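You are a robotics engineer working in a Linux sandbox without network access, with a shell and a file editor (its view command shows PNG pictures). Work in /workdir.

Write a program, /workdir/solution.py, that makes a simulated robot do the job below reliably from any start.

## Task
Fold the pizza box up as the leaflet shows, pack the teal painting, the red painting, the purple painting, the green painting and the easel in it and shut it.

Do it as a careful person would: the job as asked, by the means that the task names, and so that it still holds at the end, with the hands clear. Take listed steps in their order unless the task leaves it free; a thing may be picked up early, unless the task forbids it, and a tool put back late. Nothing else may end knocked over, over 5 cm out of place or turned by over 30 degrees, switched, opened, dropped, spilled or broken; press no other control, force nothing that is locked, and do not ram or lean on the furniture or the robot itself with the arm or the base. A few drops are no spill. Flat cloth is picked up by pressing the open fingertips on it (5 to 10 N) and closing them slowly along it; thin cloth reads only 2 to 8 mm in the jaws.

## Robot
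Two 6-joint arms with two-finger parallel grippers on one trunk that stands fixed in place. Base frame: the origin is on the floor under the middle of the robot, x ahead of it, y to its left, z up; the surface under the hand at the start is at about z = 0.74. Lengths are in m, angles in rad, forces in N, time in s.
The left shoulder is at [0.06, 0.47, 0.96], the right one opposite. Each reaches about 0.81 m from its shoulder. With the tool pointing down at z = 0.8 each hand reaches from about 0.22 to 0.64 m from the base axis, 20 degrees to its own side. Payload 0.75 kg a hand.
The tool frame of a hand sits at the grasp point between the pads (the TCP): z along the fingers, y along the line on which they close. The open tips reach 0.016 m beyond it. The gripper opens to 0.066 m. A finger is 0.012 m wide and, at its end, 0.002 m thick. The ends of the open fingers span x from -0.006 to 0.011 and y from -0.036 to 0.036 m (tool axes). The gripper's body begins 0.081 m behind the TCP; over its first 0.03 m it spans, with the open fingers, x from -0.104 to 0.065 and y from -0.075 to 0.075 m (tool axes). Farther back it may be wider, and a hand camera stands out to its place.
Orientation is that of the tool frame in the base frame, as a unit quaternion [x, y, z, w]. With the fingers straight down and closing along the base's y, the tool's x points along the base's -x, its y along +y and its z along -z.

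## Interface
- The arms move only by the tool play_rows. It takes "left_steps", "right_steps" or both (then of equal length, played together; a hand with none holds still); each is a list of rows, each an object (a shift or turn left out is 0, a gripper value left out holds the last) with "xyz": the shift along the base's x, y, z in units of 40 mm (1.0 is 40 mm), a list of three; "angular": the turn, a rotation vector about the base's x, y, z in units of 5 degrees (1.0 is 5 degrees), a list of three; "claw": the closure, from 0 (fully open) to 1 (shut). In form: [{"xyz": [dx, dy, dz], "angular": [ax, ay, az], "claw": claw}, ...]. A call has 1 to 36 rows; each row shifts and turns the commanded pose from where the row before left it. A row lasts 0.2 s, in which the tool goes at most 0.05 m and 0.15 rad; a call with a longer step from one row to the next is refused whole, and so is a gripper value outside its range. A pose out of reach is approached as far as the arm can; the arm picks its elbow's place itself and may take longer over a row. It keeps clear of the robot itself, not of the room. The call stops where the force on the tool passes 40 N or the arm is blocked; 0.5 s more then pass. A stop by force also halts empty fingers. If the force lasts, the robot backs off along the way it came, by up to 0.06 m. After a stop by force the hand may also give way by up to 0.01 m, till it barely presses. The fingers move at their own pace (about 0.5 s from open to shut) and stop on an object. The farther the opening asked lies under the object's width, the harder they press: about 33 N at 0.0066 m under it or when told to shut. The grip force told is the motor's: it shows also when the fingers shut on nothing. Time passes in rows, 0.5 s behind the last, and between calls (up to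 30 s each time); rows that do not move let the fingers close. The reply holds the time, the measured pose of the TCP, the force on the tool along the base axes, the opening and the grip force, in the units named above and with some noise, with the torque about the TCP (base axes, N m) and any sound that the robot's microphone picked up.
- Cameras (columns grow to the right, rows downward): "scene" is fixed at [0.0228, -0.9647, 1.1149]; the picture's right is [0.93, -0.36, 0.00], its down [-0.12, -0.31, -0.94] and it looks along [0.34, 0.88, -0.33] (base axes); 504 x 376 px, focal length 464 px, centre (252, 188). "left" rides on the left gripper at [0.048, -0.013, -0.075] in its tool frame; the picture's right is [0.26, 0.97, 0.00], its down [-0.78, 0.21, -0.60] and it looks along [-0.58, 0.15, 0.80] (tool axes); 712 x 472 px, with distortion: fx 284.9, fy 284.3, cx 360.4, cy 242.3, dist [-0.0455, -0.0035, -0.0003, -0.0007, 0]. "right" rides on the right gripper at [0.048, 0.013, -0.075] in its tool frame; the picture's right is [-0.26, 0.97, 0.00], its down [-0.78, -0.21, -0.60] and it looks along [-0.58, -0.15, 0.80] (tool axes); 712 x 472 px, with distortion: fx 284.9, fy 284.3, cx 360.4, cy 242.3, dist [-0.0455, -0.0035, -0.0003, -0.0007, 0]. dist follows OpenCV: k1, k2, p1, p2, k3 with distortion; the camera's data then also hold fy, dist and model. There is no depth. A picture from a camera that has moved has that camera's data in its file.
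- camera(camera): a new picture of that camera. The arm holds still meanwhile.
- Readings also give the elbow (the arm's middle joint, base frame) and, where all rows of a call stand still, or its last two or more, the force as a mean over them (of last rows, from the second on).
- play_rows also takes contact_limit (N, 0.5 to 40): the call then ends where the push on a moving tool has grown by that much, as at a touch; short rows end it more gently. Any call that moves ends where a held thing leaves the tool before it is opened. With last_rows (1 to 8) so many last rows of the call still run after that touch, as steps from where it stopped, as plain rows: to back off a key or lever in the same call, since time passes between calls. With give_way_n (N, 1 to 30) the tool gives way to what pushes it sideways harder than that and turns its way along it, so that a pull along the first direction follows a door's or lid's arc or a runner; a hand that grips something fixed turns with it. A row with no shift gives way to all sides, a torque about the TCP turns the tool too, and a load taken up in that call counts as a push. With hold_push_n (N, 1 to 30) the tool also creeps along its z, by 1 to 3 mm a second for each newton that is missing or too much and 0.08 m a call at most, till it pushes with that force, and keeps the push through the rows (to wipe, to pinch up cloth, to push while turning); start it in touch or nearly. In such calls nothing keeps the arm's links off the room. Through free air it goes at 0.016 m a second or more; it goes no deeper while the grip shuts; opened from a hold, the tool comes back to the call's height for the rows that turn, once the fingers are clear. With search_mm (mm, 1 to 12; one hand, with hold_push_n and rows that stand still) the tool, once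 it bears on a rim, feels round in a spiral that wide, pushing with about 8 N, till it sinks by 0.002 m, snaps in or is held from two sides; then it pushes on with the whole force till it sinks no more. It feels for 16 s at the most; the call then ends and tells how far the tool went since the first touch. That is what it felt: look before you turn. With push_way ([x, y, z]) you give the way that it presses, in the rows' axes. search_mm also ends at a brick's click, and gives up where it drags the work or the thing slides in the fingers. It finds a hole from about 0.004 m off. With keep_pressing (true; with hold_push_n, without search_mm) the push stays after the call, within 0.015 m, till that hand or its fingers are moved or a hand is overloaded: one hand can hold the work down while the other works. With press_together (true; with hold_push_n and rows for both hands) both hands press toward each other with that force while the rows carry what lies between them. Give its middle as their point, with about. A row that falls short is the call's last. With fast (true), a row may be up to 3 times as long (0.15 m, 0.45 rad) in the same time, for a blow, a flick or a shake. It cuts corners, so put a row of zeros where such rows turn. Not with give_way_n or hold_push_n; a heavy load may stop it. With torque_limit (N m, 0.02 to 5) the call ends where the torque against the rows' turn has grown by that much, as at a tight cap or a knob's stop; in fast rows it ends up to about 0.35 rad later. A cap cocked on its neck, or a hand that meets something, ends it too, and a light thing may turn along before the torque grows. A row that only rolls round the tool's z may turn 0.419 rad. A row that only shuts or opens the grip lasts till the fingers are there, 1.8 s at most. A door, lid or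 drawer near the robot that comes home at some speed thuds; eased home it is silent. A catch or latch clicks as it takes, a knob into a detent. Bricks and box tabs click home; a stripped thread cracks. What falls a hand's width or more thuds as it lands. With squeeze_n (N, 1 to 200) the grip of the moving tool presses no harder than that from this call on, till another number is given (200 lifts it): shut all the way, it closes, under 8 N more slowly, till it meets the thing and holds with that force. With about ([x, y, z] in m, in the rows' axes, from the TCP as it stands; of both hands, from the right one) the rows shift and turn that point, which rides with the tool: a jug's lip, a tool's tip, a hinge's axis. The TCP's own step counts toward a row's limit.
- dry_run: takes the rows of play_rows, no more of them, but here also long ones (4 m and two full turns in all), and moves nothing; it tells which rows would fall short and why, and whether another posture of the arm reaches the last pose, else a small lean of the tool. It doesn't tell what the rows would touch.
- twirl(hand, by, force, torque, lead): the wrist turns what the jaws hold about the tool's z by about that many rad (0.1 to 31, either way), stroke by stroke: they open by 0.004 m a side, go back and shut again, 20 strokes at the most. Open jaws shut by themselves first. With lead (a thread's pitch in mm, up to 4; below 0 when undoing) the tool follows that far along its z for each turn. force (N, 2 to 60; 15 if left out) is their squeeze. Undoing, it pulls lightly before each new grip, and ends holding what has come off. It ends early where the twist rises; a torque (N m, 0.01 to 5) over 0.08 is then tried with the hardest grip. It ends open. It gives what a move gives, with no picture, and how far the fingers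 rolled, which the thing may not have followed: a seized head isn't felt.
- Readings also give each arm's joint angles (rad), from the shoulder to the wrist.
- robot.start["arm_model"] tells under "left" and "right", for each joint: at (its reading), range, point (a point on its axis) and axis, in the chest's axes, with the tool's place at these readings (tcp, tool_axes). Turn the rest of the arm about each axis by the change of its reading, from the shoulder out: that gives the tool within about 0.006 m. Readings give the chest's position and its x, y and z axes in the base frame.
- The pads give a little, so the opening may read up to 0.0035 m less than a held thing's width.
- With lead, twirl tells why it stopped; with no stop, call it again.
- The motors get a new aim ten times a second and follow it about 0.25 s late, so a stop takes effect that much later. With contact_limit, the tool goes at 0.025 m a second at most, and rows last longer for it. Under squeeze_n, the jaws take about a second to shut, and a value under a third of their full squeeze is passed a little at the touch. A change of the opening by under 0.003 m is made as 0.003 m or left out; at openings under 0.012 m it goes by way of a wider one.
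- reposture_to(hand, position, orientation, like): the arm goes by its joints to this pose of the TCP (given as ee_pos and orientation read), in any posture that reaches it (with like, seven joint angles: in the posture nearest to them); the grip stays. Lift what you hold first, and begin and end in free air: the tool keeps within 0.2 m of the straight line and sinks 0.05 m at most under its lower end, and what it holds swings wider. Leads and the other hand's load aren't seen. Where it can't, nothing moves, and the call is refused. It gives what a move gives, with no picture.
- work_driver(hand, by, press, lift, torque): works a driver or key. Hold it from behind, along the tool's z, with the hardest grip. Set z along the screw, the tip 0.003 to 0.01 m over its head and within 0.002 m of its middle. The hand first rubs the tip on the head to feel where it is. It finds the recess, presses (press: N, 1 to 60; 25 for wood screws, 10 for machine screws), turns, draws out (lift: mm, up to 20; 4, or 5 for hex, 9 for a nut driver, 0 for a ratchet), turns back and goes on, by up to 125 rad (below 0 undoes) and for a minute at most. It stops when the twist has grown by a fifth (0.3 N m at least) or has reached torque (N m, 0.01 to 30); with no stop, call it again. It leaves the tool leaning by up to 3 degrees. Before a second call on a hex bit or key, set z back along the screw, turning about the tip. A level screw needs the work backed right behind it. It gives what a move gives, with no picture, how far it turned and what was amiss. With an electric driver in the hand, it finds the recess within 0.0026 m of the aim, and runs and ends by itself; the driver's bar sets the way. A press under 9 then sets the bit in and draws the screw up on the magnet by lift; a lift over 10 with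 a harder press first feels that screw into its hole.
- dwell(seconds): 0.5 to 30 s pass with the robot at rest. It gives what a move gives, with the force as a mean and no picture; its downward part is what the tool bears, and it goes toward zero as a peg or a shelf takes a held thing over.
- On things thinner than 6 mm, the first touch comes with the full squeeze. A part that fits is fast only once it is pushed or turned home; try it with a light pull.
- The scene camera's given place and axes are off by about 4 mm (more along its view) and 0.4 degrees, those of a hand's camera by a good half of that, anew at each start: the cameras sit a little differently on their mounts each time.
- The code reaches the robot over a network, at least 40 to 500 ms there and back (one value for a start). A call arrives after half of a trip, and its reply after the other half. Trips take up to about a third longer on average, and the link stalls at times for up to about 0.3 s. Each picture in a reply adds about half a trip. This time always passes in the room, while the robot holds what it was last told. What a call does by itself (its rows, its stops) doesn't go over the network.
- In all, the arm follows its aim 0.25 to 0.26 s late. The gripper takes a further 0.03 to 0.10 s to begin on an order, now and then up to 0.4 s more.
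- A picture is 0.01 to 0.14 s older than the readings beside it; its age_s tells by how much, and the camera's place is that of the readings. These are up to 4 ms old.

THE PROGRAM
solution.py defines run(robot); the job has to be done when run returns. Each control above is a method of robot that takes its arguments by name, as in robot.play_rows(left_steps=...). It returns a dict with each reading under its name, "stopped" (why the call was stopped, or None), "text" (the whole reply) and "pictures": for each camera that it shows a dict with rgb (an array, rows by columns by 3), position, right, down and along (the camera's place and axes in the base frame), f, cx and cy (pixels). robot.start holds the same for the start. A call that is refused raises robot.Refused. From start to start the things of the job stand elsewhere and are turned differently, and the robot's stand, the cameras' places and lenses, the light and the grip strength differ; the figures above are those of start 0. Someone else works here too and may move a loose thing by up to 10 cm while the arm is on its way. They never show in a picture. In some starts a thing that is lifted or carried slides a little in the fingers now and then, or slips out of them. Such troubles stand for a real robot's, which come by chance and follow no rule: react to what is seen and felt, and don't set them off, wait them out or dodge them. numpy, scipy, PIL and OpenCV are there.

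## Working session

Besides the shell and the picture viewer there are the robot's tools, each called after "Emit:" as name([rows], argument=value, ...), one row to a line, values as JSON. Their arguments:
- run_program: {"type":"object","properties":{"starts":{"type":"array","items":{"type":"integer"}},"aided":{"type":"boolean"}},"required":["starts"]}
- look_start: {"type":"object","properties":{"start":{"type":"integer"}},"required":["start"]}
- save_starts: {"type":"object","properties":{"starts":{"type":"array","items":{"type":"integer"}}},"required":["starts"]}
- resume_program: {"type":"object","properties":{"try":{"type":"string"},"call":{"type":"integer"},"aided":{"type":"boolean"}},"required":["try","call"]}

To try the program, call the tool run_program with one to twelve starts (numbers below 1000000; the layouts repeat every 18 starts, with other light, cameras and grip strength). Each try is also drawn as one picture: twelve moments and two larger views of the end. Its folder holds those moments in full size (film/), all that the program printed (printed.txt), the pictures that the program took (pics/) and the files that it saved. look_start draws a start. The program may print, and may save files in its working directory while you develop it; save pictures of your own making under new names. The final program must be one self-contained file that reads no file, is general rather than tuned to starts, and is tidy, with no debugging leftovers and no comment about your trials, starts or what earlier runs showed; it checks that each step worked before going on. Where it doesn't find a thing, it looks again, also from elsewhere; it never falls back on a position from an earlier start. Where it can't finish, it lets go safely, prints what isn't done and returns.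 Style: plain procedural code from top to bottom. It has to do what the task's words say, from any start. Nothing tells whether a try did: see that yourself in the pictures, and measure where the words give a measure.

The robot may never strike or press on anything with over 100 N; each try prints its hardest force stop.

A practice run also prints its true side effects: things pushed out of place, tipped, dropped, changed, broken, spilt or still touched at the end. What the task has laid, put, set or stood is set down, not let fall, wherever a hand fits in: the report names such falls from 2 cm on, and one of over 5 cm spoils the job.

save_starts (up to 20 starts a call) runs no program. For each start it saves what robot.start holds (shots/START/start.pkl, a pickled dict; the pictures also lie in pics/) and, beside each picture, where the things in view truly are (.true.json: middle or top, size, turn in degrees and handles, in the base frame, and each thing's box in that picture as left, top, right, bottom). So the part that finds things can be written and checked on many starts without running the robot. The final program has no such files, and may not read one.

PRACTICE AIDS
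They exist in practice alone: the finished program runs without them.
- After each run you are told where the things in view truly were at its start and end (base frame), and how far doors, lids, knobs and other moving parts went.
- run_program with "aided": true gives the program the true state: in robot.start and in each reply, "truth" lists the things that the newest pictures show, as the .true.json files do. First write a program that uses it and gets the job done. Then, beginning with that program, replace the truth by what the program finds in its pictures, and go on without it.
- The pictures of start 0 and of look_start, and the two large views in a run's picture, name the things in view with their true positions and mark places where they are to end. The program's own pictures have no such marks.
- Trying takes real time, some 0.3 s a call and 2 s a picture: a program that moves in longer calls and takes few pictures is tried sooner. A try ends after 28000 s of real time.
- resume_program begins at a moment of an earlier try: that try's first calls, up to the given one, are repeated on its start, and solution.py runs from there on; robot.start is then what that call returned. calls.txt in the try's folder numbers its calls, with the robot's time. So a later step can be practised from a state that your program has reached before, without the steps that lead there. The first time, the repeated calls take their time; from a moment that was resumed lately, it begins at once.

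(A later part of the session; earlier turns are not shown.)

```bash
cd /workdir && cat src/e_fold.py
```

```text
# ---------------------------------------------------------------- folding flaps

WIDTHS = {"side": 0.0482, "wing": 0.0392, "flap": 0.0407, "front": 0.0481, "top": 0.0067, "inner": 0.0463}


def ray(angle):
    return np.array([np.cos(np.radians(angle)), np.sin(np.radians(angle))])


def edge_of(job, name):
    """Distance and angle, seen from a flap's crease, of the edge by which the flap is lifted."""
    names = {"top": ("top", "inner"), "front": ("front", "top")}.get(name, (name,))
    angles = np.cumsum([job.folds[part] for part in names])
    edge = sum(WIDTHS[part.split()[-1]] * ray(angle) for part, angle in zip(names, angles))
    return np.linalg.norm(edge), np.degrees(np.arctan2(edge[1], edge[0]))


def crease_frame(job, name, along):
    """At a point of a crease (along: mm in the flat blank): the point on the card's inner face, the direction
    out toward the panel as if it were not folded, and the parent's inner normal."""
    panel = PANELS[name]
    rot, shift = panel_frames(job.place, job.folds)[panel.parent]
    point = panel.pivot + np.abs(panel.axis) * along / 1000 + [0, 0, CARD / 2]
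    return rot @ point + shift, rot @ np.cross(EZ, panel.axis), rot[:, 2]


def across(out, up, lean, sign, pitch=0.0, skew=0.0):
    """Tool rotation with the jaws closing along out (the tool's y times sign), the hand leaning inward by lean
    and along the crease by pitch. skew turns the low corner of the outer fingertip inward."""
    rot = deg(up, -skew * sign * np.sign(pitch)) @ np.column_stack([np.cross(sign * out, -up), sign * out, -up])
    return deg(np.cross(out, up), lean) @ rot @ deg(EY, pitch)


def tip_lever(rot, finger, opening):
    """From the TCP to the inner edge of a fingertip (finger: +1 or -1 along the tool's y), where that is lowest."""
    return rot @ [0.004 - 0.005 * np.clip(rot[2, 0] / 0.1, -1, 1), finger * opening / 2, TIP]


def by_finger(point, rot, finger, opening, force=np.zeros(3)):
    """The pose that puts a fingertip at a point, where it pushes with a force."""
    lever = tip_lever(rot, finger, opening)
    return pose(point - lever, rot, opening, np.r_[force, np.cross(lever, force)])


def bend_for(rest):
    """How far a crease has to be bent to come to rest at an angle."""
    return rest / 0.66 + 11


def jaw_for(width, inset, angle, lean):
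    """The opening at which the outer finger holds a flap at an angle, the inner one standing inset from the crease."""
    angle, lean = np.radians([angle, lean])
    edge = np.array([inset + width * np.cos(angle) + CARD / 2 * np.sin(angle),
                     width * np.sin(angle) - CARD / 2 * (1 + np.cos(angle))])
    by_edge = edge @ [np.cos(lean), np.sin(lean)] - 0.087 * max(edge @ [-np.sin(lean), np.cos(lean)], 0)
    if angle - lean < 1:
        return by_edge
    return max(by_edge, (CARD / 2 * (1 + np.cos(angle)) + inset * np.sin(angle)) / np.sin(angle - lean))


def stance(job, name, along, inset, hold):
    """Where the right hand's inner fingertip stands on a flap's parent, the outer one being beyond the flap."""
    crease, out, up = crease_frame(job, name, along)
    return SimpleNamespace(tip=crease - inset * out, out=out, up=up, hold=hold, trim=0.0, drag=0.0, lean=0.0)


def at(stand, lean, opening, press=0.0, push=0.0, height=0.0, roll=0):
    """The pose in a stance; the hand presses down and pushes inward with the given forces. roll: the lean's trend."""
    force = -(min(press - roll * stand.drag, press + 3, 24) + stand.trim * min(press / 10, 1)) * stand.up - push * stand.out
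    height += 0.002 * np.sin(np.radians(max(lean, 0)))     # the fingertip rolls onto its back edge
    return by_finger(stand.tip + height * stand.up, across(stand.out, stand.up, lean, *stand.hold, 4), -stand.hold[0],
                     opening, force)


def anchor(job, stand):
    """Moves the stance to where the inner fingertip has come to stand, and notes the hand's lean."""
    arm = job.arms["right"]
    pos, rot = true_pose(arm)
    slip = pos + tip_lever(rot, -stand.hold[0], arm.opening) - stand.tip
    stand.tip = stand.tip + slip - (slip @ stand.up) * stand.up
    stand.lean = np.degrees(np.arctan2(rot[:, 2] @ stand.out, -rot[:, 2] @ stand.up))


def trim(job, stand, press):
    """Corrects the downward force of a roll by the reading, which has to stay clear of the robot's force stop."""
    force = job.arms["right"].force
    wanted = min(press - stand.drag, np.sqrt(max(28 ** 2 - force[:2] @ force[:2], 300)))
    stand.trim = np.clip(stand.trim + (0.4 if wanted > force[2] else 0.8) * (wanted - force[2]), -14, 10)


def roomiest(options, room_of):
    """The first option that leaves an arm enough room, or else the one that leaves most: that room and the option."""
    rooms = []
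    for option in options:
        rooms.append(room_of(option))
        if rooms[-1] > 0.12:
            break
    return max(rooms), options[int(np.argmax(rooms))]


def best_hold(job, paths_for, pitches=(0, -10, 10, -20, 20, -30, 30), other=None, hand="right"):
    """The way round of the jaws and the least pitch of the hand that leave the arm room, and that room."""
    options = []
    for pitch in pitches:
        for sign in (1, -1):
            room = ease_of(job.arms[hand], paths_for((sign, pitch)), other)
            options.append((min(room, 0.12) - abs(pitch) / 300 + room / 100, (sign, pitch), room))
        if max(options)[2] > 0.12:
            break
    return max(options)[1:]


def with_jaws(path, opening=None, less=0.0):
    """The same poses with another jaw command."""
    return [pose(p.pos, p.rot, max(p.opening - less, 0) if opening is None else opening, p.wrench) for p in path]


def late_jaws(path):
    """The jaws answer sooner than the arm, so they get their commands a row later."""
    return [pose(p.pos, p.rot, q.opening, p.wrench) for p, q in zip(path + path[-1:], path[:1] + path)]


def press_down(job, stand, lean, opening, press, clear):
    """Sets the inner fingertip on the parent."""
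    above, ways = at(stand, lean, opening, height=0.005), [at(stand, lean, opening, height=h) for h in (clear, clear / 2)]
    for way in ways:
        way.pos += min(clear / 6, 0.008) * stand.out
    move(job, "right", *ways, above, step=0.01)
    settle(job, "right", above)
    move(job, "right", at(stand, lean, opening), *[at(stand, lean, opening, press)] * 2, step=0.004, free=False)
    stand.drag = friction_at(job.arms["right"], stand.tip, at(stand, 5, opening), at(stand, 20, opening))[2]


def let_go(job, stand, lean, opening, clear):
    """Lets a flap spring back while the inner fingertip still holds the box down, and lifts the hand off."""
    arm = job.arms["right"]
    for _ in range(2):
        press = 6 if job.reply["stopped"] else 15
        anchor(job, stand)
        start = at(stand, stand.lean, min(arm.opening + 0.003, JAW), press, roll=-1)
        path = [start] + between(start, at(stand, lean, opening, press - 2, roll=-1), 0.0025)
        if play(job, {"right": late_jaws(path + between(path[-1], at(stand, lean, opening), 0.005))}, free=False):
            break
    pos, rot = true_pose(arm)
    move(job, "right", pose(pos + 0.003 * EZ, rot, arm.opening), pose(pos + clear * unit(EZ - rot[:, 2]), rot, arm.opening),
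         step=0.012, squeeze_n=200)


def span_of(width, inset, angle, lean):
    """The opening, and the flap's angle, after a roll to lean if the flap's edge does not slip on the finger."""
    lean, rise = np.radians(lean), width * np.sin(np.radians(angle))
    bend = np.arcsin(min((rise + inset * np.sin(lean)) / width, 0.93))
    return inset * np.cos(lean) + width * np.cos(bend), np.degrees(bend + lean)


def pry_stroke(job, name, along, hold, stages):
    """Lifts a flap that lies flat, or nearly: the outer fingertip takes its edge along by friction.
    stages: (lean, squeeze) of the parts of the roll. Returns how far the flap was bent."""
    arm, (width, angle), lean, press, push = job.arms["right"], edge_of(job, name), -3.0, 24, 4
    stand = stance(job, name, along, JAW - 0.004 - width * np.cos(np.radians(angle)), hold)
    press_down(job, stand, lean, JAW, 8, width * np.sin(np.radians(angle)) + 0.012)
    stand.tip = stand.tip - 0.003 * stand.out
    play(job, {"right": with_jaws([at(stand, lean, JAW - 0.005, 8, 3)] * 4, JAW - 0.007)}, free=False, squeeze_n=8)
    anchor(job, stand)
    for share in (0.6, 0.85, 1):
        play(job, {"right": with_jaws([at(stand, lean, arm.opening, share * press, share * push)] * 2, JAW - 0.007)}, free=False)
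        stand.trim -= max(arm.force[2] - share * press - 1, 0)
    inset, bent = arm.opening - width * np.cos(np.radians(angle)), angle
    for end, squeeze in stages:
        path = [at(stand, k, span_of(width, inset, angle, k + 3)[0], press, push, roll=min((k + 3) / 2, 1))
                for k in np.r_[lean, lean, np.arange(lean, end, 1.0 if end < 15 else 1.4), end, end, end]]
        done = play(job, {"right": with_jaws(path, less=0.014)}, free=False, squeeze_n=squeeze)
        if not done or arm.opening < path[-1].opening - 0.011:
            say2(job, "slip %d" % end)
            break
        trim(job, stand, 28)
        lean, bent = end, span_of(width, arm.opening - width * np.cos(np.radians(angle)), angle, end + 3)[1]
    else:
        path = [at(stand, k, arm.opening, 16, 2, roll=-1) for k in np.linspace(lean, lean / 3, 6)]
        play(job, {"right": with_jaws(path, arm.opening - 0.004)}, free=False, squeeze_n=6)
    let_go(job, stand, lean / 3, JAW, 0.045)
    return bent


def lift_stroke(job, name, along, hold):
    """One fingertip presses on the parent, the other finger lies against the flap's edge, and the hand rolls inward."""
    arm, (width, angle), lean, press = job.arms["right"], edge_of(job, name), 40, 18
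    rise, inset = width * np.sin(np.radians(angle)), min(JAW - 0.005 - jaw_for(width, 0, angle, 0), 0.024)
    opening = min(jaw_for(width, inset, angle, 0) + 0.005, JAW)
    stand = stance(job, name, along, inset, hold)
    press_down(job, stand, -1, opening, press - 3, rise + 0.012)
    play(job, {"right": with_jaws([at(stand, -1, opening - 0.004, press, 2)] * 5, opening - 0.012)}, free=False, squeeze_n=6)
    inset = arm.opening - width * np.cos(np.radians(angle))
    for leans in np.array_split(np.r_[-1, np.arange(0, lean + 1, 2.5)], 2):
        path = [at(stand, k, span_of(width, inset, angle, k)[0], press, 3, roll=np.clip(k / 2, 0, 1)) for k in leans]
        path = [pose(p.pos, p.rot, p.opening - np.interp(k, [10, 27.5], [0.006, 0.003]), p.wrench) for k, p in zip(leans, path)]
        if not play(job, {"right": path}, free=False, squeeze_n=10):
            break
        trim(job, stand, press + 2)
    say2(job, "lift %.0f" % (path[-1].opening * 1e3))
    let_go(job, stand, lean - 15, min(max(inset + width + 0.002, arm.opening + 0.004), JAW), 0.05)


def hook_stroke(job, name, along, hold, goal):
    """With one fingertip on the parent, the other pulls the standing flap over to the goal angle."""
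    (width, angle), lean, press = edge_of(job, name), 42, 17
    inset = min(JAW - 0.005 - jaw_for(width, 0, angle, 0), width + 0.002)
    opening = min(jaw_for(width, inset, angle, 0) + 0.005, JAW)
    stand = stance(job, name, along, inset, hold)
    press_down(job, stand, 0, opening, press, width + 0.012)
    for part in np.split(np.linspace(0, 1, 25)[1:], 3):
        stages = [(lean * min(1.3 * t, 1), angle + t * (goal - angle), t < 0.8) for t in part]
        path = [at(stand, k, min(jaw_for(width, inset, bent, k), opening), press, roll=roll) for k, bent, roll in stages]
        if not play(job, {"right": late_jaws(path)}, free=False):
            break
        trim(job, stand, press + 4)
    take_reply(job, job.robot.dwell(seconds=4))
    say2(job, "hook %.0f op %.1f" % (goal, path[-1].opening * 1e3))
    let_go(job, stand, 15, min(jaw_for(width, inset, 68, 15), JAW), 0.06)


def roll_hold(job, name, along, inset, lean, opening, **options):
    """best_hold for a stroke that rolls the hand to a lean."""
    def trial(hold):
        stand = stance(job, name, along, inset, hold)
        return [at(stand, 0, JAW, height=0.08), at(stand, -4, JAW), at(stand, lean, opening)]

    return best_hold(job, trial, **options)


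def next_stroke(job, name, along, tries, goal):
    """The hold and the stroke that suit the angle at which a flap rests. tries: strokes that did not move it."""
    (width, angle), firm = edge_of(job, name), 0.55 / edge_of(job, name)[0] * (1, 1.2, 0.85, 1.35)[tries % 4]
    if angle < 3.5:
        for count in (5, 4):
            stages = ((0.5, 0.75 * firm), (7, firm), (14, firm), (22, 0.88 * firm), (31, 0.7 * firm))[:count]
            hold, room = roll_hold(job, name, along, 0.062 - width, stages[-1][0], 0.056, pitches=(0,))
            if room > 0:
                break
        return hold, room, lambda: pry_stroke(job, name, along, hold, stages)
    if angle < 18:
        hold, room = roll_hold(job, name, along, 0.062 - width, 32, 0.054)
        stages = (2, 0.6 * firm), (11, 0.8 * firm), (21, 0.7 * firm), (32, 0.55 * firm)
        return hold, room, lambda: pry_stroke(job, name, along, hold, stages)
    if angle < 42:
        hold, room = roll_hold(job, name, along, 0.02, 40, 0.045)
        return hold, room, lambda: lift_stroke(job, name, along, hold)
    hold, room = roll_hold(job, name, along, width - 0.005, 42, 0.02)
    return hold, room, lambda: hook_stroke(job, name, along, hold, goal)


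def moved(job, place, **folds):
    """The job as it would be with the box at another place, or folded otherwise."""
    return SimpleNamespace(**{**vars(job), "place": np.array(place, float), "folds": {**job.folds, **folds}})


def flap_room(job, name, along):
    """The arm's room in the worst of the strokes that raise a flap."""
    return min(next_stroke(moved(job, job.place, **{name: angle}), name, along, 0, 0)[1] for angle in (0, 10, 30, 60))


def locate_flap(job, name, along, angles, spread):
    """Measures the box and the angle of a flap, from these first guesses, from above the place of the next stroke.
    A flap that stands is seen from farther inside, so that its edge shows against the table."""
    inset = 0.06 if min(angles) > 45 else 0.012
    hover = at(stance(job, name, along, inset, next_stroke(job, name, along, 0, 0)[0]), 0, JAW, height=0.09)
    loose = {side: 2.0 for side in ("far side", "near side") if job.folds[side] > 45 and job.folds["front"] < 45}
    locate(job, hover, [{name: angle} for angle in angles], {**loose, name: spread})
    return edge_of(job, name)[1]


def raise_flap(job, name, along, target, home=None):
    """Lifts a flap in strokes, and over-bends it, until it rests at the target angle.
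    home: where to carry the box if the arm has no room."""
    goal, last, tries, hooks = bend_for(target) + 12, -9, 0, 0
    for _ in range(16):
        guesses = (job.folds[name],) if last < 0 else (55, 80, 95) if hooks else (3, 15, 30) if name == "top" else (5, 30, 55, 85)
        angle = locate_flap(job, name, along, guesses, 0.5 if last < 0 else 25)
        if angle > target - 4 - 2 * max(hooks - 1, 0) and (hooks or target < 60):
            return
        hold, room, stroke = next_stroke(job, name, along, tries, goal)
        if room < 0.02 and home is not None and np.abs((job.place - home) / [0.008, 0.02, 0.05]).max() > 1:
            carry_box(job, home)
            continue
        tries = tries + 1 if angle < last + 2 else 0
        goal += min(target - angle, 4) / 0.66 if hooks else 0
        hold, room, stroke = next_stroke(job, name, along, tries, goal)
        print("--", name, hold, round(room, 2))
        if room < -0.1 or tries > 5:
            break
        last, hooks = angle, hooks + (angle >= 42)
        swing(job, "right", at(stance(job, name, along, 0.012, hold), 0, JAW, height=0.09))
        stroke()
    raise Failed("the %s could not be folded up" % name)


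def on_panel(job, name, along, angle, reach, hold, opening, press=0.0):
    """The pose with the jaws on either face of a flap at an angle, the fingertips reach from the crease."""
    crease, out, up = crease_frame(job, name, along)
    rot = across(out, up, angle - 90, *hold)
    radial = reach * (np.cos(np.radians(angle)) * out + np.sin(np.radians(angle)) * up)
    lever = rot @ [0.004, 0, TIP]
    return pose(crease - up * CARD / 2 + radial - lever, rot, opening, np.r_[-press * EZ, np.cross(lever - radial, -press * EZ)])


def clear_of_board(job, place, front):
    """A place, moved away from the board until the box is clear of it up to the y of front in the box frame."""
    place, rim = np.array(place, float), np.array([(x, y, 0) for x in np.linspace(-0.105, 0.105, 22) for y in (front - 0.05, front)])
    while off_board(job, rim @ box_frame(place)[0].T + box_frame(place)[1]).min() < 0:
        place[1] -= 0.002
    return place


def carry_box(job, place):
    """Takes the box by a standing side wall and slides it to a place (x, y, yaw)."""
    name = "far side" if job.folds["far side"] > 60 else "near side"
    width, angle = edge_of(job, name)[0], np.clip(job.folds[name], 75, 95)
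    front = placed(SKIN, stacked_frames(np.zeros(3), job.folds))[:, 1].max() + 0.01
    stops = [moved(job, clear_of_board(job, job.place + t * (place - job.place), front)) for t in (0.25, 0.5, 0.75)] + [moved(job, place)]

    def grip(stop, hold, opening, reach=width - 0.02):
        return on_panel(stop, name, -20, angle, reach, hold, opening)

    hold, room = best_hold(job, lambda hold: [grip(job, hold, 0, width + 0.02)] + [grip(stop, hold, 0) for stop in [job] + stops])
    for _ in range(3):
        locate(job, grip(job, hold, JAW, width + 0.045))
        swing(job, "right", grip(job, hold, JAW, width + 0.045))
        move(job, "right", grip(job, hold, 0.05, width + 0.015), grip(job, hold, 0.045), step=0.012)
        play(job, {"right": [grip(job, hold, 0.0)] * 8}, free=False, squeeze_n=25)
        held = job.arms["right"].opening > 0.001
        if held:
            move(job, "right", *[grip(stop, hold, 0.0) for stop in stops], step=0.01, free=False)
            job.place = np.array(place, float)
        move(job, "right", grip(job, hold, 0.04), grip(job, hold, 0.04, width + 0.03), step=0.01, squeeze_n=200)
        if held:
            return
    raise Failed("the box could not be taken by its wall")


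def hold_down(job, hand, spots, press, tilts, headings=(0,), other=None):
    """Presses the box to the table with the shut fingertips, at the first of the spots (x, y) that leaves the arm room.
    The hand leans back by one of the tilts, toward its shoulder turned by one of the headings."""
    def point(spot, tilt, heading, height, force=0):
        tip = in_box(job, *spot, 3)
        away = tip - job.arms[hand].points[1]
        rot = deg(EZ, np.degrees(np.arctan2(away[1], away[0])) + heading) @ deg(EY, -tilt) @ DOWN
        return by_finger(tip + height * EZ, rot, 0, 0.0, -force * EZ)

    room, hold = roomiest([(spot, tilt, heading) for tilt in tilts for spot in spots for heading in headings],
                          lambda hold: ease_of(job.arms[hand], [point(*hold, 0.05), point(*hold, 0)], other))
    swing(job, hand, point(*hold, 0.05))
    move(job, hand, point(*hold, 0.005), step=0.012)
    move(job, hand, point(*hold, 0), point(*hold, 0, press), step=0.004, free=False)
    say2(job, "hold %s %.2f" % (hold, room), hand)


def lift_off(job, hand, height=0.08):
    arm = job.arms[hand]
    pos, rot = true_pose(arm)
    move(job, hand, pose(pos + 0.002 * EZ, rot, arm.opening), pose(pos + height * EZ, rot, arm.opening), step=0.012)


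def on_ear(job, name, angle, sign, opening, depth):
    """The pose with the jaws on either face of an ear at an angle, the fingertips depth below its upper edge.
    The hand is upright, and so draws the side wall upright."""
    side, end = (1 if "far" in name else -1), (1 if "front" in name else -1)
    rot, angle = box_frame(job.place)[0], np.radians(angle)
    radial = rot @ [-side * np.sin(angle), end * np.cos(angle), 0]
    tip = in_box(job, side * 97.5, end * 88.2, 47.8) + 0.031 * radial - depth * EZ
    return by_finger(tip, np.column_stack([-sign * radial, sign * np.cross(EZ, radial), -EZ]), 0, opening)


def ear_path(job, name):
    """The way round of the jaws for an ear, and the main poses of its folding."""
    paths = {sign: [on_ear(job, name, 0, sign, 0, -0.04)] + [on_ear(job, name, angle, sign, 0, 0.016) for angle in range(0, 146, 29)]
             for sign in (1, -1)}
    sign = max(paths, key=lambda sign: ease_of(job.arms["right"], paths[sign]))
    return sign, paths[sign]


def fold_ear(job, name, goal):
    """Takes an ear by its faces and turns it in to the goal angle, and back to where it will rest."""
    arm, start, sign = job.arms["right"], job.folds[name], ear_path(job, name)[0]
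    swing(job, "right", on_ear(job, name, start, sign, 0.05, -0.04))
    move(job, "right", on_ear(job, name, start, sign, 0.05, 0.016), step=0.012)
    play(job, {"right": [on_ear(job, name, start, sign, 0.0, 0.016)] * 6}, free=False, squeeze_n=25)
    play(job, {"right": [on_ear(job, name, angle, sign, 0.0, 0.016) for angle in np.r_[np.arange(start, goal, 5), goal, goal]]},
         free=False)
    take_reply(job, job.robot.dwell(seconds=3))
    say2(job, "turned")
    held = arm.opening > 0.001
    play(job, {"right": [on_ear(job, name, angle, sign, 0.0, 0.016) for angle in np.r_[np.arange(goal, 85, -6), 85]]
               + [on_ear(job, name, 83, sign, 0.024, 0.016)] * 3}, free=False, squeeze_n=200)
    move(job, "right", on_ear(job, name, 83, sign, 0.024, -0.04), step=0.012)
    job.folds[name] = 84.0 if held else start


def folding_place(job):
    return clear_of_board(job, (0.398, -0.25, np.radians(-2)), 0.218)


def bring_box(job, place):
    """Carries the box to a place, unless it is near enough to it; tells if it did."""
    far = np.abs((job.place - place) / [0.012, 0.015, 0.07]).max() > 1
    if far:
        carry_box(job, place)
    return far


def fold_sides(job):
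    """Both side walls up. The first is folded where the blank lies; by it the box is carried to a better place."""
    first, along = max(((name, along) for along in (0, 40, -40) for name in ("far side", "near side")),
                       key=lambda choice: min(flap_room(job, *choice), 0.15) - abs(choice[1]) / 800)
    raise_flap(job, first, along, 87)
    bring_box(job, folding_place(job))
    raise_flap(job, "near side" if first == "far side" else "far side", 0, 87, folding_place(job))


def fold_ears(job):
    """All four ears in, while the left hand holds the blank down."""
    place = clear_of_board(job, (0.387, -0.245, np.radians(3)), 0.212)
    for names, spots in ((("far front ear", "far back ear", "near back ear"), [(-50, 176)]),
                         (("near front ear",), [(70, 183), (40, 183)])):
        for _ in range(3):
            todo = [name for name in names if job.folds[name] < 70]
            if not todo:
                break
            overview(job, free={"far side": 2, "near side": 2})
            if bring_box(job, place):
                overview(job, free={"far side": 2, "near side": 2})
            park(job, "right")
            hold_down(job, "left", spots, 15, (30, 35, 40, 44), (0, -8, -16, -25),
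                      balls_along(job.arms["right"], ear_path(job, todo[0])[1]))
            for name in todo:
                fold_ear(job, name, 145)
            lift_off(job, "left")
            park(job, "left")
        if any(job.folds[name] < 70 for name in names):
            raise Failed("an ear could not be folded in")
```

```bash
cd /workdir && cat src/f_hem.py src/g_lid.py
```

```text
# ---------------------------------------------------------------- the front wall

def on_inner(front, top, inner, reach):
    """(y, z) in the box frame of a point on the inner wall's outer face, reach from its crease."""
    angles = np.cumsum([front, top, inner])
    return (mm(91.5, 1.5) + WIDTHS["front"] * ray(angles[0]) + WIDTHS["top"] * ray(angles[1]) + reach * ray(angles[2])
            + CARD / 2 * ray(angles[2] - 90))


def from_front(job, hold, tip, opening=0.0, force=(0, 0), lean=42, along=0):
    """The left hand's pose, leaning out over the front wall, with the lower fingertip at (y, z) in the box frame."""
    box_rot = box_frame(job.place)[0]
    return by_finger(in_box(job, along, *(1000 * tip)), across(box_rot[:, 1], EZ, -lean, *hold), hold[0], opening,
                     box_rot @ np.r_[0, force])


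def fingertip(job, hand, finger):
    """(y, z) in the box frame of a fingertip's inner edge."""
    pos, rot = true_pose(job.arms[hand])
    box_rot, origin = box_frame(job.place)
    return (box_rot.T @ (pos + tip_lever(rot, finger, job.arms[hand].opening) - origin))[1:]


def scoop(job, lean):
    """The left hand's way in, and its path from there, on which the lower finger swings the front wall upright.
    While that wall lies on the table, the finger gets under the inner wall, close to their crease."""
    def point(angle, radius, force=0.0):
        return from_front(job, (1, 0), mm(91.5, 1.5) + radius * ray(angle), JAW, force * ray(angle + 90), lean, -40)

    lying = job.folds["front"] < 18
    first = 5 + job.folds["front"] if lying else max(job.folds["front"] - 25, 10)
    radii, last = ((0.064, 0.058), 99) if lying else ((0.042, 0.036), 90)
    under, out = point(first, radii[0]), box_frame(job.place)[0][:, 1]
    way = [pose(under.pos + ahead * out + up * EZ, under.rot, JAW) for ahead, up in ((0.06, 0.07), (0.043, 0.011), (0.02, 0.006), (0, 0))]
    return way, [point(angle, np.interp(angle, [15, 60], radii), np.interp(angle, [first, first + 25], [0, 4]))
                 for angle in np.r_[np.arange(first, last, 3), last, last]]


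def lay(job, lean):
    """The left hand's main poses as its upper finger lays the inner wall over the ears, while the lower one
    keeps the front wall upright."""
    def point(y, z, opening, force, pitch):
        return from_front(job, (1, pitch), mm(y, z) + opening * ray(-lean), opening, force, lean, -68)

    wide, narrow = mm(38, 28) / ray(lean)[0]
    return [point(175, 64, wide, (0, 0), 0), point(120, 64, wide, (-1, 0), -4), point(80, 63, wide, (-5, -2), -10),
            point(56, 60, wide, (-4, -6), -10), point(65, 50, narrow, (-4, -8), -10), point(65, 46, narrow, (-3, -10), -10)]


def lay_over(job):
    """While the right hand holds the floor down, the left one creases the front wall, lays the inner wall over the ears
    and keeps it there. Tells if its fingertips have come to rest on those two walls."""
    room, lean = roomiest((41, 45, 49), lambda lean: min(ease_of(job.arms["left"], lay(job, lean)),
                                                         ease_of(job.arms["left"], scoop(job, lean)[1][::8])))
    print("scoop", lean, room)
    way, path = scoop(job, lean)
    hold_down(job, "right", [(-10, -35)], 22, (20,))
    swing(job, "left", way[0])
    done = move(job, "left", *way[1:], step=0.012)
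    say2(job, "start", "left")
    done = done and play(job, {"left": path}, free=False)
    say2(job, "scooped", "left")
    if done:
        retreat = [from_front(job, (1, 0), mm(y, z), JAW, lean=lean, along=x) for x, y, z in ((-40, 125, 64), (-50, 215, 66))]
        move(job, "left", *retreat, lay(job, lean)[0], step=0.008)
        say2(job, "back", "left")
    for point in lay(job, lean)[1:]:
        done = done and move(job, "left", point, step=0.003, free=False)
        say2(job, "over", "left")
    lift_off(job, "right", 0.09)
    return done and 0.036 < fingertip(job, "left", -1)[1] < 0.068


def straddle(job, angle, gap, press, height=0.0):
    """The right hand's pose with one fingertip on the inner wall, which has turned by angle in all, and the other
    finger before the front wall. At first the hand leans away from the left one."""
    lean, pitch = (np.interp(angle, [185, 205, 230], values) for values in ((-12, -3, 10), (20, 20, 8)))
    tip = on_inner(90, 90, angle - 180, 0.036)
    stand, span = stance(job, "front", 48, 0, (1, pitch)), mm(93, 50) - tip
    stand.tip = in_box(job, 48, *(1000 * tip))
    opening = max(span @ ray(lean) - 0.087 * max(span @ ray(lean + 90), 0), span[0] / ray(lean)[0]) + gap
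    return at(stand, lean, min(opening, JAW), press, height=height)


def back_off(job, hand):
    """Draws a hand back along its fingers, and a little up."""
    pos, rot = true_pose(job.arms[hand])
    move(job, hand, pose(pos + 0.005 * EZ - 0.004 * rot[:, 2], rot), pose(pos + 0.01 * EZ - 0.09 * rot[:, 2], rot), step=0.012)


def slide_tabs_in(job):
    """With the two walls shut in its jaws, the right hand slides down along them, which takes the tabs into their slots."""
    arm = job.arms["right"]
    play(job, {"right": with_jaws([straddle(job, 270, 0, 8)] * 5, 0)}, free=False, squeeze_n=200)
    say2(job, "shut")
    pos, rot = true_pose(arm)
    for squeeze, press in ((9, 8), (9, 14), (9, 20), (12, 25)):
        if job.clicked or fingertip(job, "right", -1)[1] < 0.008:
            break
        pos[2] = true_pose(arm)[0][2]
        play(job, {"right": [pose(pos, rot, 0.0, np.r_[-press * EZ, 0, 0, 0])] * 5}, free=False, squeeze_n=squeeze)
        say2(job, "slide %d" % press)


def squeeze_wall(job):
    """The right hand takes the inner wall over from the left, and draws it against the front wall."""
    def turning(first, last, gaps, press):
        return {"right": [straddle(job, angle, np.interp(angle, [first, last - 5], gaps), min(angle - 182, press))
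                          for angle in np.r_[np.arange(first, last, 2.5), last, last]]}

    arm = job.arms["right"]
    swing(job, "right", straddle(job, 185, 0.016, 0, 0.045))
    move(job, "right", straddle(job, 185, 0.016, 0, 0.008), step=0.012)
    done = play(job, turning(185, 205, (0.016, 0), 8), free=False, squeeze_n=25)
    say2(job, "205")
    back_off(job, "left")
    done = done and play(job, turning(205, 271, (-0.002, -0.002), 8), free=False)
    say2(job, "271")
    if done and 0.007 < arm.opening < 0.024 and fingertip(job, "right", -1)[1] < 0.032:
        slide_tabs_in(job)
    pos, rot = true_pose(arm)
    pos, inward = pos + 0.003 * EZ, -box_frame(job.place)[0][:, 1]
    play(job, {"right": [pose(pos, rot, min(arm.opening + wider, JAW)) for wider in (0.005, 0.011, 0.017, 0.017)]}, free=False, squeeze_n=200)
    if not job.clicked:
        move(job, "right", pose(pos + 0.02 * EZ + 0.005 * inward, rot, JAW), pose(pos + 0.06 * EZ + 0.02 * inward, rot, JAW), step=0.006)
    lift_off(job, "right")


def press_tabs(job, along):
    """Presses on the top of the front wall, so that the tabs go all the way into their slots."""
    def point(height, force=0):
        rot = box_frame(job.place)[0] @ deg(EY, -15) @ deg(EZ, 90) @ DOWN
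        return by_finger(in_box(job, along, 86, 52) + height * EZ, rot, 0, 0.0, -force * EZ)

    swing(job, "right", point(0.04))
    move(job, "right", point(0.006), step=0.012)
    settle(job, "right", point(0.006))
    for force in (10, 19, 24, 28):
        done = move(job, "right", point(0, force), step=0.004, free=False)
        say2(job, "tabs %d" % force)
        if not done or job.arms["right"].force[2] > 27 or abs(fingertip(job, "right", 0)[1] - 0.052) > 0.006:
            break
    lift_off(job, "right", 0.05)


def locate_front(job, states, spread):
    """Measures the box, and how its front wall, the wall's top and the inner wall rest, from these first guesses."""
    hover = at(stance(job, "front", 0, 0.0, (1, 0)), 0, JAW, height=0.11)
    locate(job, hover, [dict(zip(("front", "top", "inner"), state)) for state in states], dict(front=spread, top=spread))


def fold_front(job):
    """The front wall up, and its top and the inner wall rolled over the ears until the tabs sit in their slots."""
    home, sprung = (90, 82, 98), [(0, 32, 1), (10, 60, 2), (30, 45, 3), (50, 45, 10), (51, 52, 58)]
    if job.folds["top"] < 25:
        raise_flap(job, "top", 0, 31, folding_place(job))
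        checkpoint(job, "top")
    job.clicked = False
    for _ in range(5):
        bring_box(job, clear_of_board(job, (0.372, -0.235, 0), 0.18))
        locate_front(job, [[job.folds[name] for name in ("front", "top", "inner")]], 2)
        if lay_over(job):
            job.folds.update(front=90.0, top=65.0, inner=30.0)
            squeeze_wall(job)
        else:
            back_off(job, "left")
        park(job, "left")
        locate_front(job, [home] if job.clicked else [home] + sprung, 0.5 if job.clicked else 10)
        for along in (0, 50, -50):
            if job.folds["front"] > 75:
                press_tabs(job, along)
            if job.clicked:
                job.folds.update(dict.fromkeys(("front", "top", "inner", "far side", "near side", "far front ear", "near front ear"), 89.5))
                return
        if job.folds["front"] > 75:
            locate_front(job, sprung[3:], 5)
    raise Failed("the tabs did not click into their slots")


# ---------------------------------------------------------------- the lid

def fold_wings(job):
    """The lid's two wings up, a little past upright so that they will pass inside the walls, and its flap half way."""
    for name, along, target, x, yaw in (("far wing", -225, 94, 0.375, -3), ("near wing", -225, 94, 0.385, 4), ("flap", 0, 48, 0.385, 4)):
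        place = clear_of_board(job, (x, -0.18, np.radians(yaw)), 0.1)
        bring_box(job, place)
        raise_flap(job, name, along, target, place)
        checkpoint(job, name)


def on_lid(back, lid, reach, inside=0.0):
    """(y, z) in the box frame of a point of the lid, reach from its crease."""
    return mm(-91.5, 1.5) + 0.0481 * ray(180 - back) + reach * ray(180 - back - lid) + inside * ray(90 - back - lid)


def shared(angle):
    """How the back wall's crease and the lid's share a turn of the lid."""
    lid = max(min(angle / 3, 13), angle - 89)
    return angle - lid, lid


def lift_lid(job, end):
    """Pinches the lid's flap and lifts the lid, so that it stays far enough off the table to get behind it."""
    out, flap = -box_frame(job.place)[0][:, 1], job.folds["flap"]

    def grip(angle, hold, opening, reach=0.018):
        point = on_lid(*shared(angle), 0.174) + reach * ray(180 - angle - flap)
        return by_finger(in_box(job, 0, *(1000 * point)), across(out, EZ, flap - 90 + 0.95 * angle, *hold), 0, opening)

    start = job.folds["back"] + job.folds["lid"]
    hold, room = best_hold(job, lambda hold: [grip(start, hold, 0, 0.08)] + [grip(a, hold, 0) for a in np.linspace(start, end, 5)],
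                           other=balls_now(job, "left"))
    swing(job, "right", grip(start, hold, 0.03, 0.08))
    move(job, "right", grip(start, hold, 0.03), step=0.012)
    play(job, {"right": [grip(start, hold, 0)] * 8}, free=False, squeeze_n=25)
    play(job, {"right": [grip(a, hold, 0) for a in np.arange(start + 2, end + 1, 2)]}, free=False)
    take_reply(job, job.robot.dwell(seconds=3))
    say2(job, "lifted")
    play(job, {"right": [grip(a, hold, 0) for a in np.arange(end, 29, -3)]}, free=False)
    play(job, {"right": [grip(30, hold, 0.04)] * 3}, free=False, squeeze_n=200)
    move(job, "right", grip(30, hold, 0.04, 0.08), step=0.012)


def behind_lid(job, angle, hold, back_off=0.02, push=2.0, opening=0.0, folds=None):
    """The pose with the right hand's front fingertip on the lid's outer face, back_off from its end.
    While the lid is low, the lid's end rides on the finger's slope instead."""
    rot = box_frame(job.place)[0]
    lean = np.interp(angle, [64, 110, 160], [50, 22, 15])
    tip = on_lid(*(folds or shared(angle)), 0.1755, -CARD / 2) - back_off * ray(min(180 - angle, 66 + lean)) - mm(2, 0)
    return by_finger(in_box(job, 0, *(1000 * tip)), across(-rot[:, 1], EZ, -lean, *hold), -hold[0], opening,
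                     push * rot @ np.r_[0, ray(90 - angle)])


def get_behind_lid(job, hold):
    back = -box_frame(job.place)[0][:, 1]
    point = behind_lid(job, job.folds["back"] + job.folds["lid"], hold, push=0, folds=(job.folds["back"], job.folds["lid"]))
    swing(job, "right", pose(point.pos + 0.05 * back + 0.1 * EZ, point.rot, 0.0))
    move(job, "right", pose(point.pos + 0.035 * back, point.rot, 0.0), point, step=0.012)


def bend_lid(job):
    """Pushes the lid upright from behind, and eases it back."""
    start = job.folds["back"] + job.folds["lid"]
    hold = best_hold(job, lambda hold: [behind_lid(job, angle, hold) for angle in np.linspace(start, 99, 6)],
                     other=balls_now(job, "left"))[0]
    get_behind_lid(job, hold)
    play(job, {"right": [behind_lid(job, angle, hold) for angle in np.arange(start + 2, 100, 2)]}, free=False)
    take_reply(job, job.robot.dwell(seconds=3))
    say2(job, "upright")
    play(job, {"right": [behind_lid(job, angle, hold, push=0) for angle in np.arange(98, 30, -3)]}, free=False)
    pos, rot = true_pose(job.arms["right"])
    move(job, "right", pose(pos - 0.04 * box_frame(job.place)[0][:, 1] + 0.03 * EZ, rot, 0.0))


def locate_lid(job, *states):
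    """Measures the box and the angle at which its lid rests, from first guesses of the back wall's and the lid's folds."""
    overview(job, [dict(back=back, lid=lid) for back, lid in states], dict(back=10, lid=4, flap=4))
    return job.folds["back"] + job.folds["lid"]


def packing_place(job):
    return clear_of_board(job, (0.35, -0.185, 0), 0.1)


def crease_back(job):
    """Creases the back wall while the left hand can still hold the empty floor down; the lid then stays half open."""
    bring_box(job, packing_place(job))
    for _ in range(5):
        angle = locate_lid(job, (1, 1), (23, 2), (33, 10))
        if angle > 33:
            return
        park(job, "right")
        hold_down(job, "left", [(-30, 15), (-55, 15)], 15, (30, 35, 40))
        if angle < 18:
            lift_lid(job, 74)
        else:
            bend_lid(job)
        lift_off(job, "left", 0.1)
        park(job, "left")
    raise Failed("the lid could not be raised")


def astride(job, hold, angle, forward, down):
    """The right hand's pose with one fingertip behind the back wall and the other on the lid, which stands at an angle."""
    box_rot, lean = box_frame(job.place)[0], 42.5 - 0.88 * (angle - 150)
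    rot, force = across(-box_rot[:, 1], EZ, -lean, *hold), down * box_rot @ np.r_[0, ray(90 - angle)]
    point = by_finger(in_box(job, 0, -94, 34), rot, hold[0], 0.063, forward * box_rot[:, 1])
    point.wrench = point.wrench + np.r_[force, np.cross(tip_lever(rot, -hold[0], 0.063), force)]
    return point


def on_flap(angle, flap):
    """(y, z) of the point of the flap's outer face where the finger pushes it, the lid standing at an angle."""
    return on_lid(86, angle - 86, 0.174) + 0.023 * ray(180 - angle - flap) - CARD / 2 * ray(90 - angle - flap)


def push_lid_over(job):
    """The right hand gets behind the lid and pushes it over, coming down to its hinge; returns its hold."""
    def point(angle, hold):
        back_off = np.interp(angle, [85, 130, 148], [0.02, 0.07, 0.125])
        return behind_lid(job, angle, hold, back_off, 0.28 / (0.1755 - back_off), np.interp(angle, [100, 140], [0, 0.063]))

    start = job.folds["back"] + job.folds["lid"]
    hold, room = best_hold(job, lambda hold: [point(angle, hold) for angle in np.linspace(start, 148, 9)]
                           + [astride(job, hold, angle, 0, 0) for angle in (150, 180)], other=balls_now(job, "left"))
    print("push", hold, room)
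    get_behind_lid(job, hold)
    play(job, {"right": [point(angle, hold) for angle in np.r_[np.arange(start + 1, 130, 1.5), 130:149]]}, free=False)
    move(job, "right", astride(job, hold, 150, 1, 6), step=0.005, free=False)
    return hold


def tuck_flap(job, left, right):
    """The left hand takes the lid by its corner, bends the flap in against the right hand, and leads it into the box."""
    rest, heel, lead = job.folds["flap"], fingertip(job, "right", right[0])[0], np.zeros(2)
    pos, rot = true_pose(job.arms["left"])
    ready = from_front(job, left, on_flap(150, rest) + mm(8, 12), 0.031)
    move(job, "left", pose(pos + 0.003 * EZ, rot, 0.0), from_front(job, left, mm(135, 70)),
         from_front(job, left, mm(135, 150), 0.031), ready, step=0.012)
    settle(job, "left", ready); tell(job, "ready", left, right)
    stages = np.array([(148, rest - 4), (155, rest + 4), (158, 82), (160, 96), (162, 102), (167, 102), (172, 101), (173, 100)])
    for last, stage in zip(stages, stages[1:]):
        paths, shift = {"left": [], "right": []}, [fingertip(job, "right", right[0])[0] - heel, 0]
        for angle, flap in np.vstack([np.linspace(last, stage, 3 + int(np.abs((stage - last) / [1, 3]).max()))[1:], stage]):
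            push = 9 * np.clip((flap - rest) / 40, 0, 1)
            paths["left"].append(from_front(job, left, on_flap(angle, flap) + shift + lead, 0.031, push * ray(90 - angle - flap) - [0, 1.5]))
            paths["right"].append(astride(job, right, 150, 1 + 0.7 * push, np.interp(angle, [150, 160], [6, 2])))
        play(job, paths, free=False)
        miss = on_flap(*stage) + [fingertip(job, "right", right[0])[0] - heel, 0] - fingertip(job, "left", left[0])
        lead = np.clip(lead + 0.6 * miss, -0.012, 0.012)
        tell(job, "%d/%d" % tuple(stage), left, right)
    play(job, {"right": [astride(job, right, angle, 5, np.interp(angle, [160, 174], [2, 9])) for angle in range(152, 178, 2)]},
         free=False)
    tell(job, "held", left, right)
    tip = fingertip(job, "left", left[0])
    play(job, {"left": path_through(job, "left", [from_front(job, left, tip + mm(*step), 0.036) for step in ((12, 4), (24, 14))], 0.004),
               "right": [astride(job, right, *stage) for stage in np.linspace((176, 5, 9), (180, 1, 12), 5)]}, free=False)
    tell(job, "let go", left, right)
    job.place = job.place + np.r_[box_frame(job.place)[0][:2, 1] * (fingertip(job, "right", right[0])[0] - heel + 0.003), 0]
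    move(job, "left", from_front(job, left, mm(100, 110), 0.036), from_front(job, left, mm(62, 100)), step=0.012)
    move(job, "left", from_front(job, left, mm(62, 70), 0, (0, -4)), from_front(job, left, mm(62, 53), 0, (0, -14)), step=0.004, free=False)
    tell(job, "pressed", left, right)


def shut_box(job):
    left, room = best_hold(job, lambda hold: [from_front(job, hold, mm(*tip)) for tip in ((135, 150), (60, 100), (60, 50))], hand="left")
    print("left", left, room)
    swing(job, "left", from_front(job, left, mm(84, 130)))
    move(job, "left", from_front(job, left, mm(84, 57)), step=0.012)
    settle(job, "left", from_front(job, left, mm(84, 57)))
    move(job, "left", from_front(job, left, mm(84, 52)), from_front(job, left, mm(84, 52), 0, (-2, -16)), step=0.004, free=False)
    say2(job, "anchor", "left")
    right = push_lid_over(job)
    tuck_flap(job, left, right)
    pos, rot = true_pose(job.arms["right"])
    back = -box_frame(job.place)[0][:, 1]
    move(job, "right", pose(pos + 0.01 * back + 0.005 * EZ, rot, JAW), pose(pos + 0.03 * back + 0.08 * EZ, rot, JAW), step=0.012)
    take_reply(job, job.robot.dwell(seconds=3))
    lift_off(job, "left", 0.1)
    tell(job, "off", left, right)


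def close_box(job):
    """Shuts the lid with its flap and wings inside the walls, and sees that it stays shut."""
    for _ in range(3):
        bring_box(job, packing_place(job))
        locate_lid(job, (job.folds["back"], job.folds["lid"]))
        park(job, "right")
        shut_box(job)
        park(job, "left")
        job.folds["flap"] = 75.0
        if locate_lid(job, (89, 91), (85, 75), (70, 60), (52, 45)) > 161:
            return
    raise Failed("the lid did not stay shut")
```

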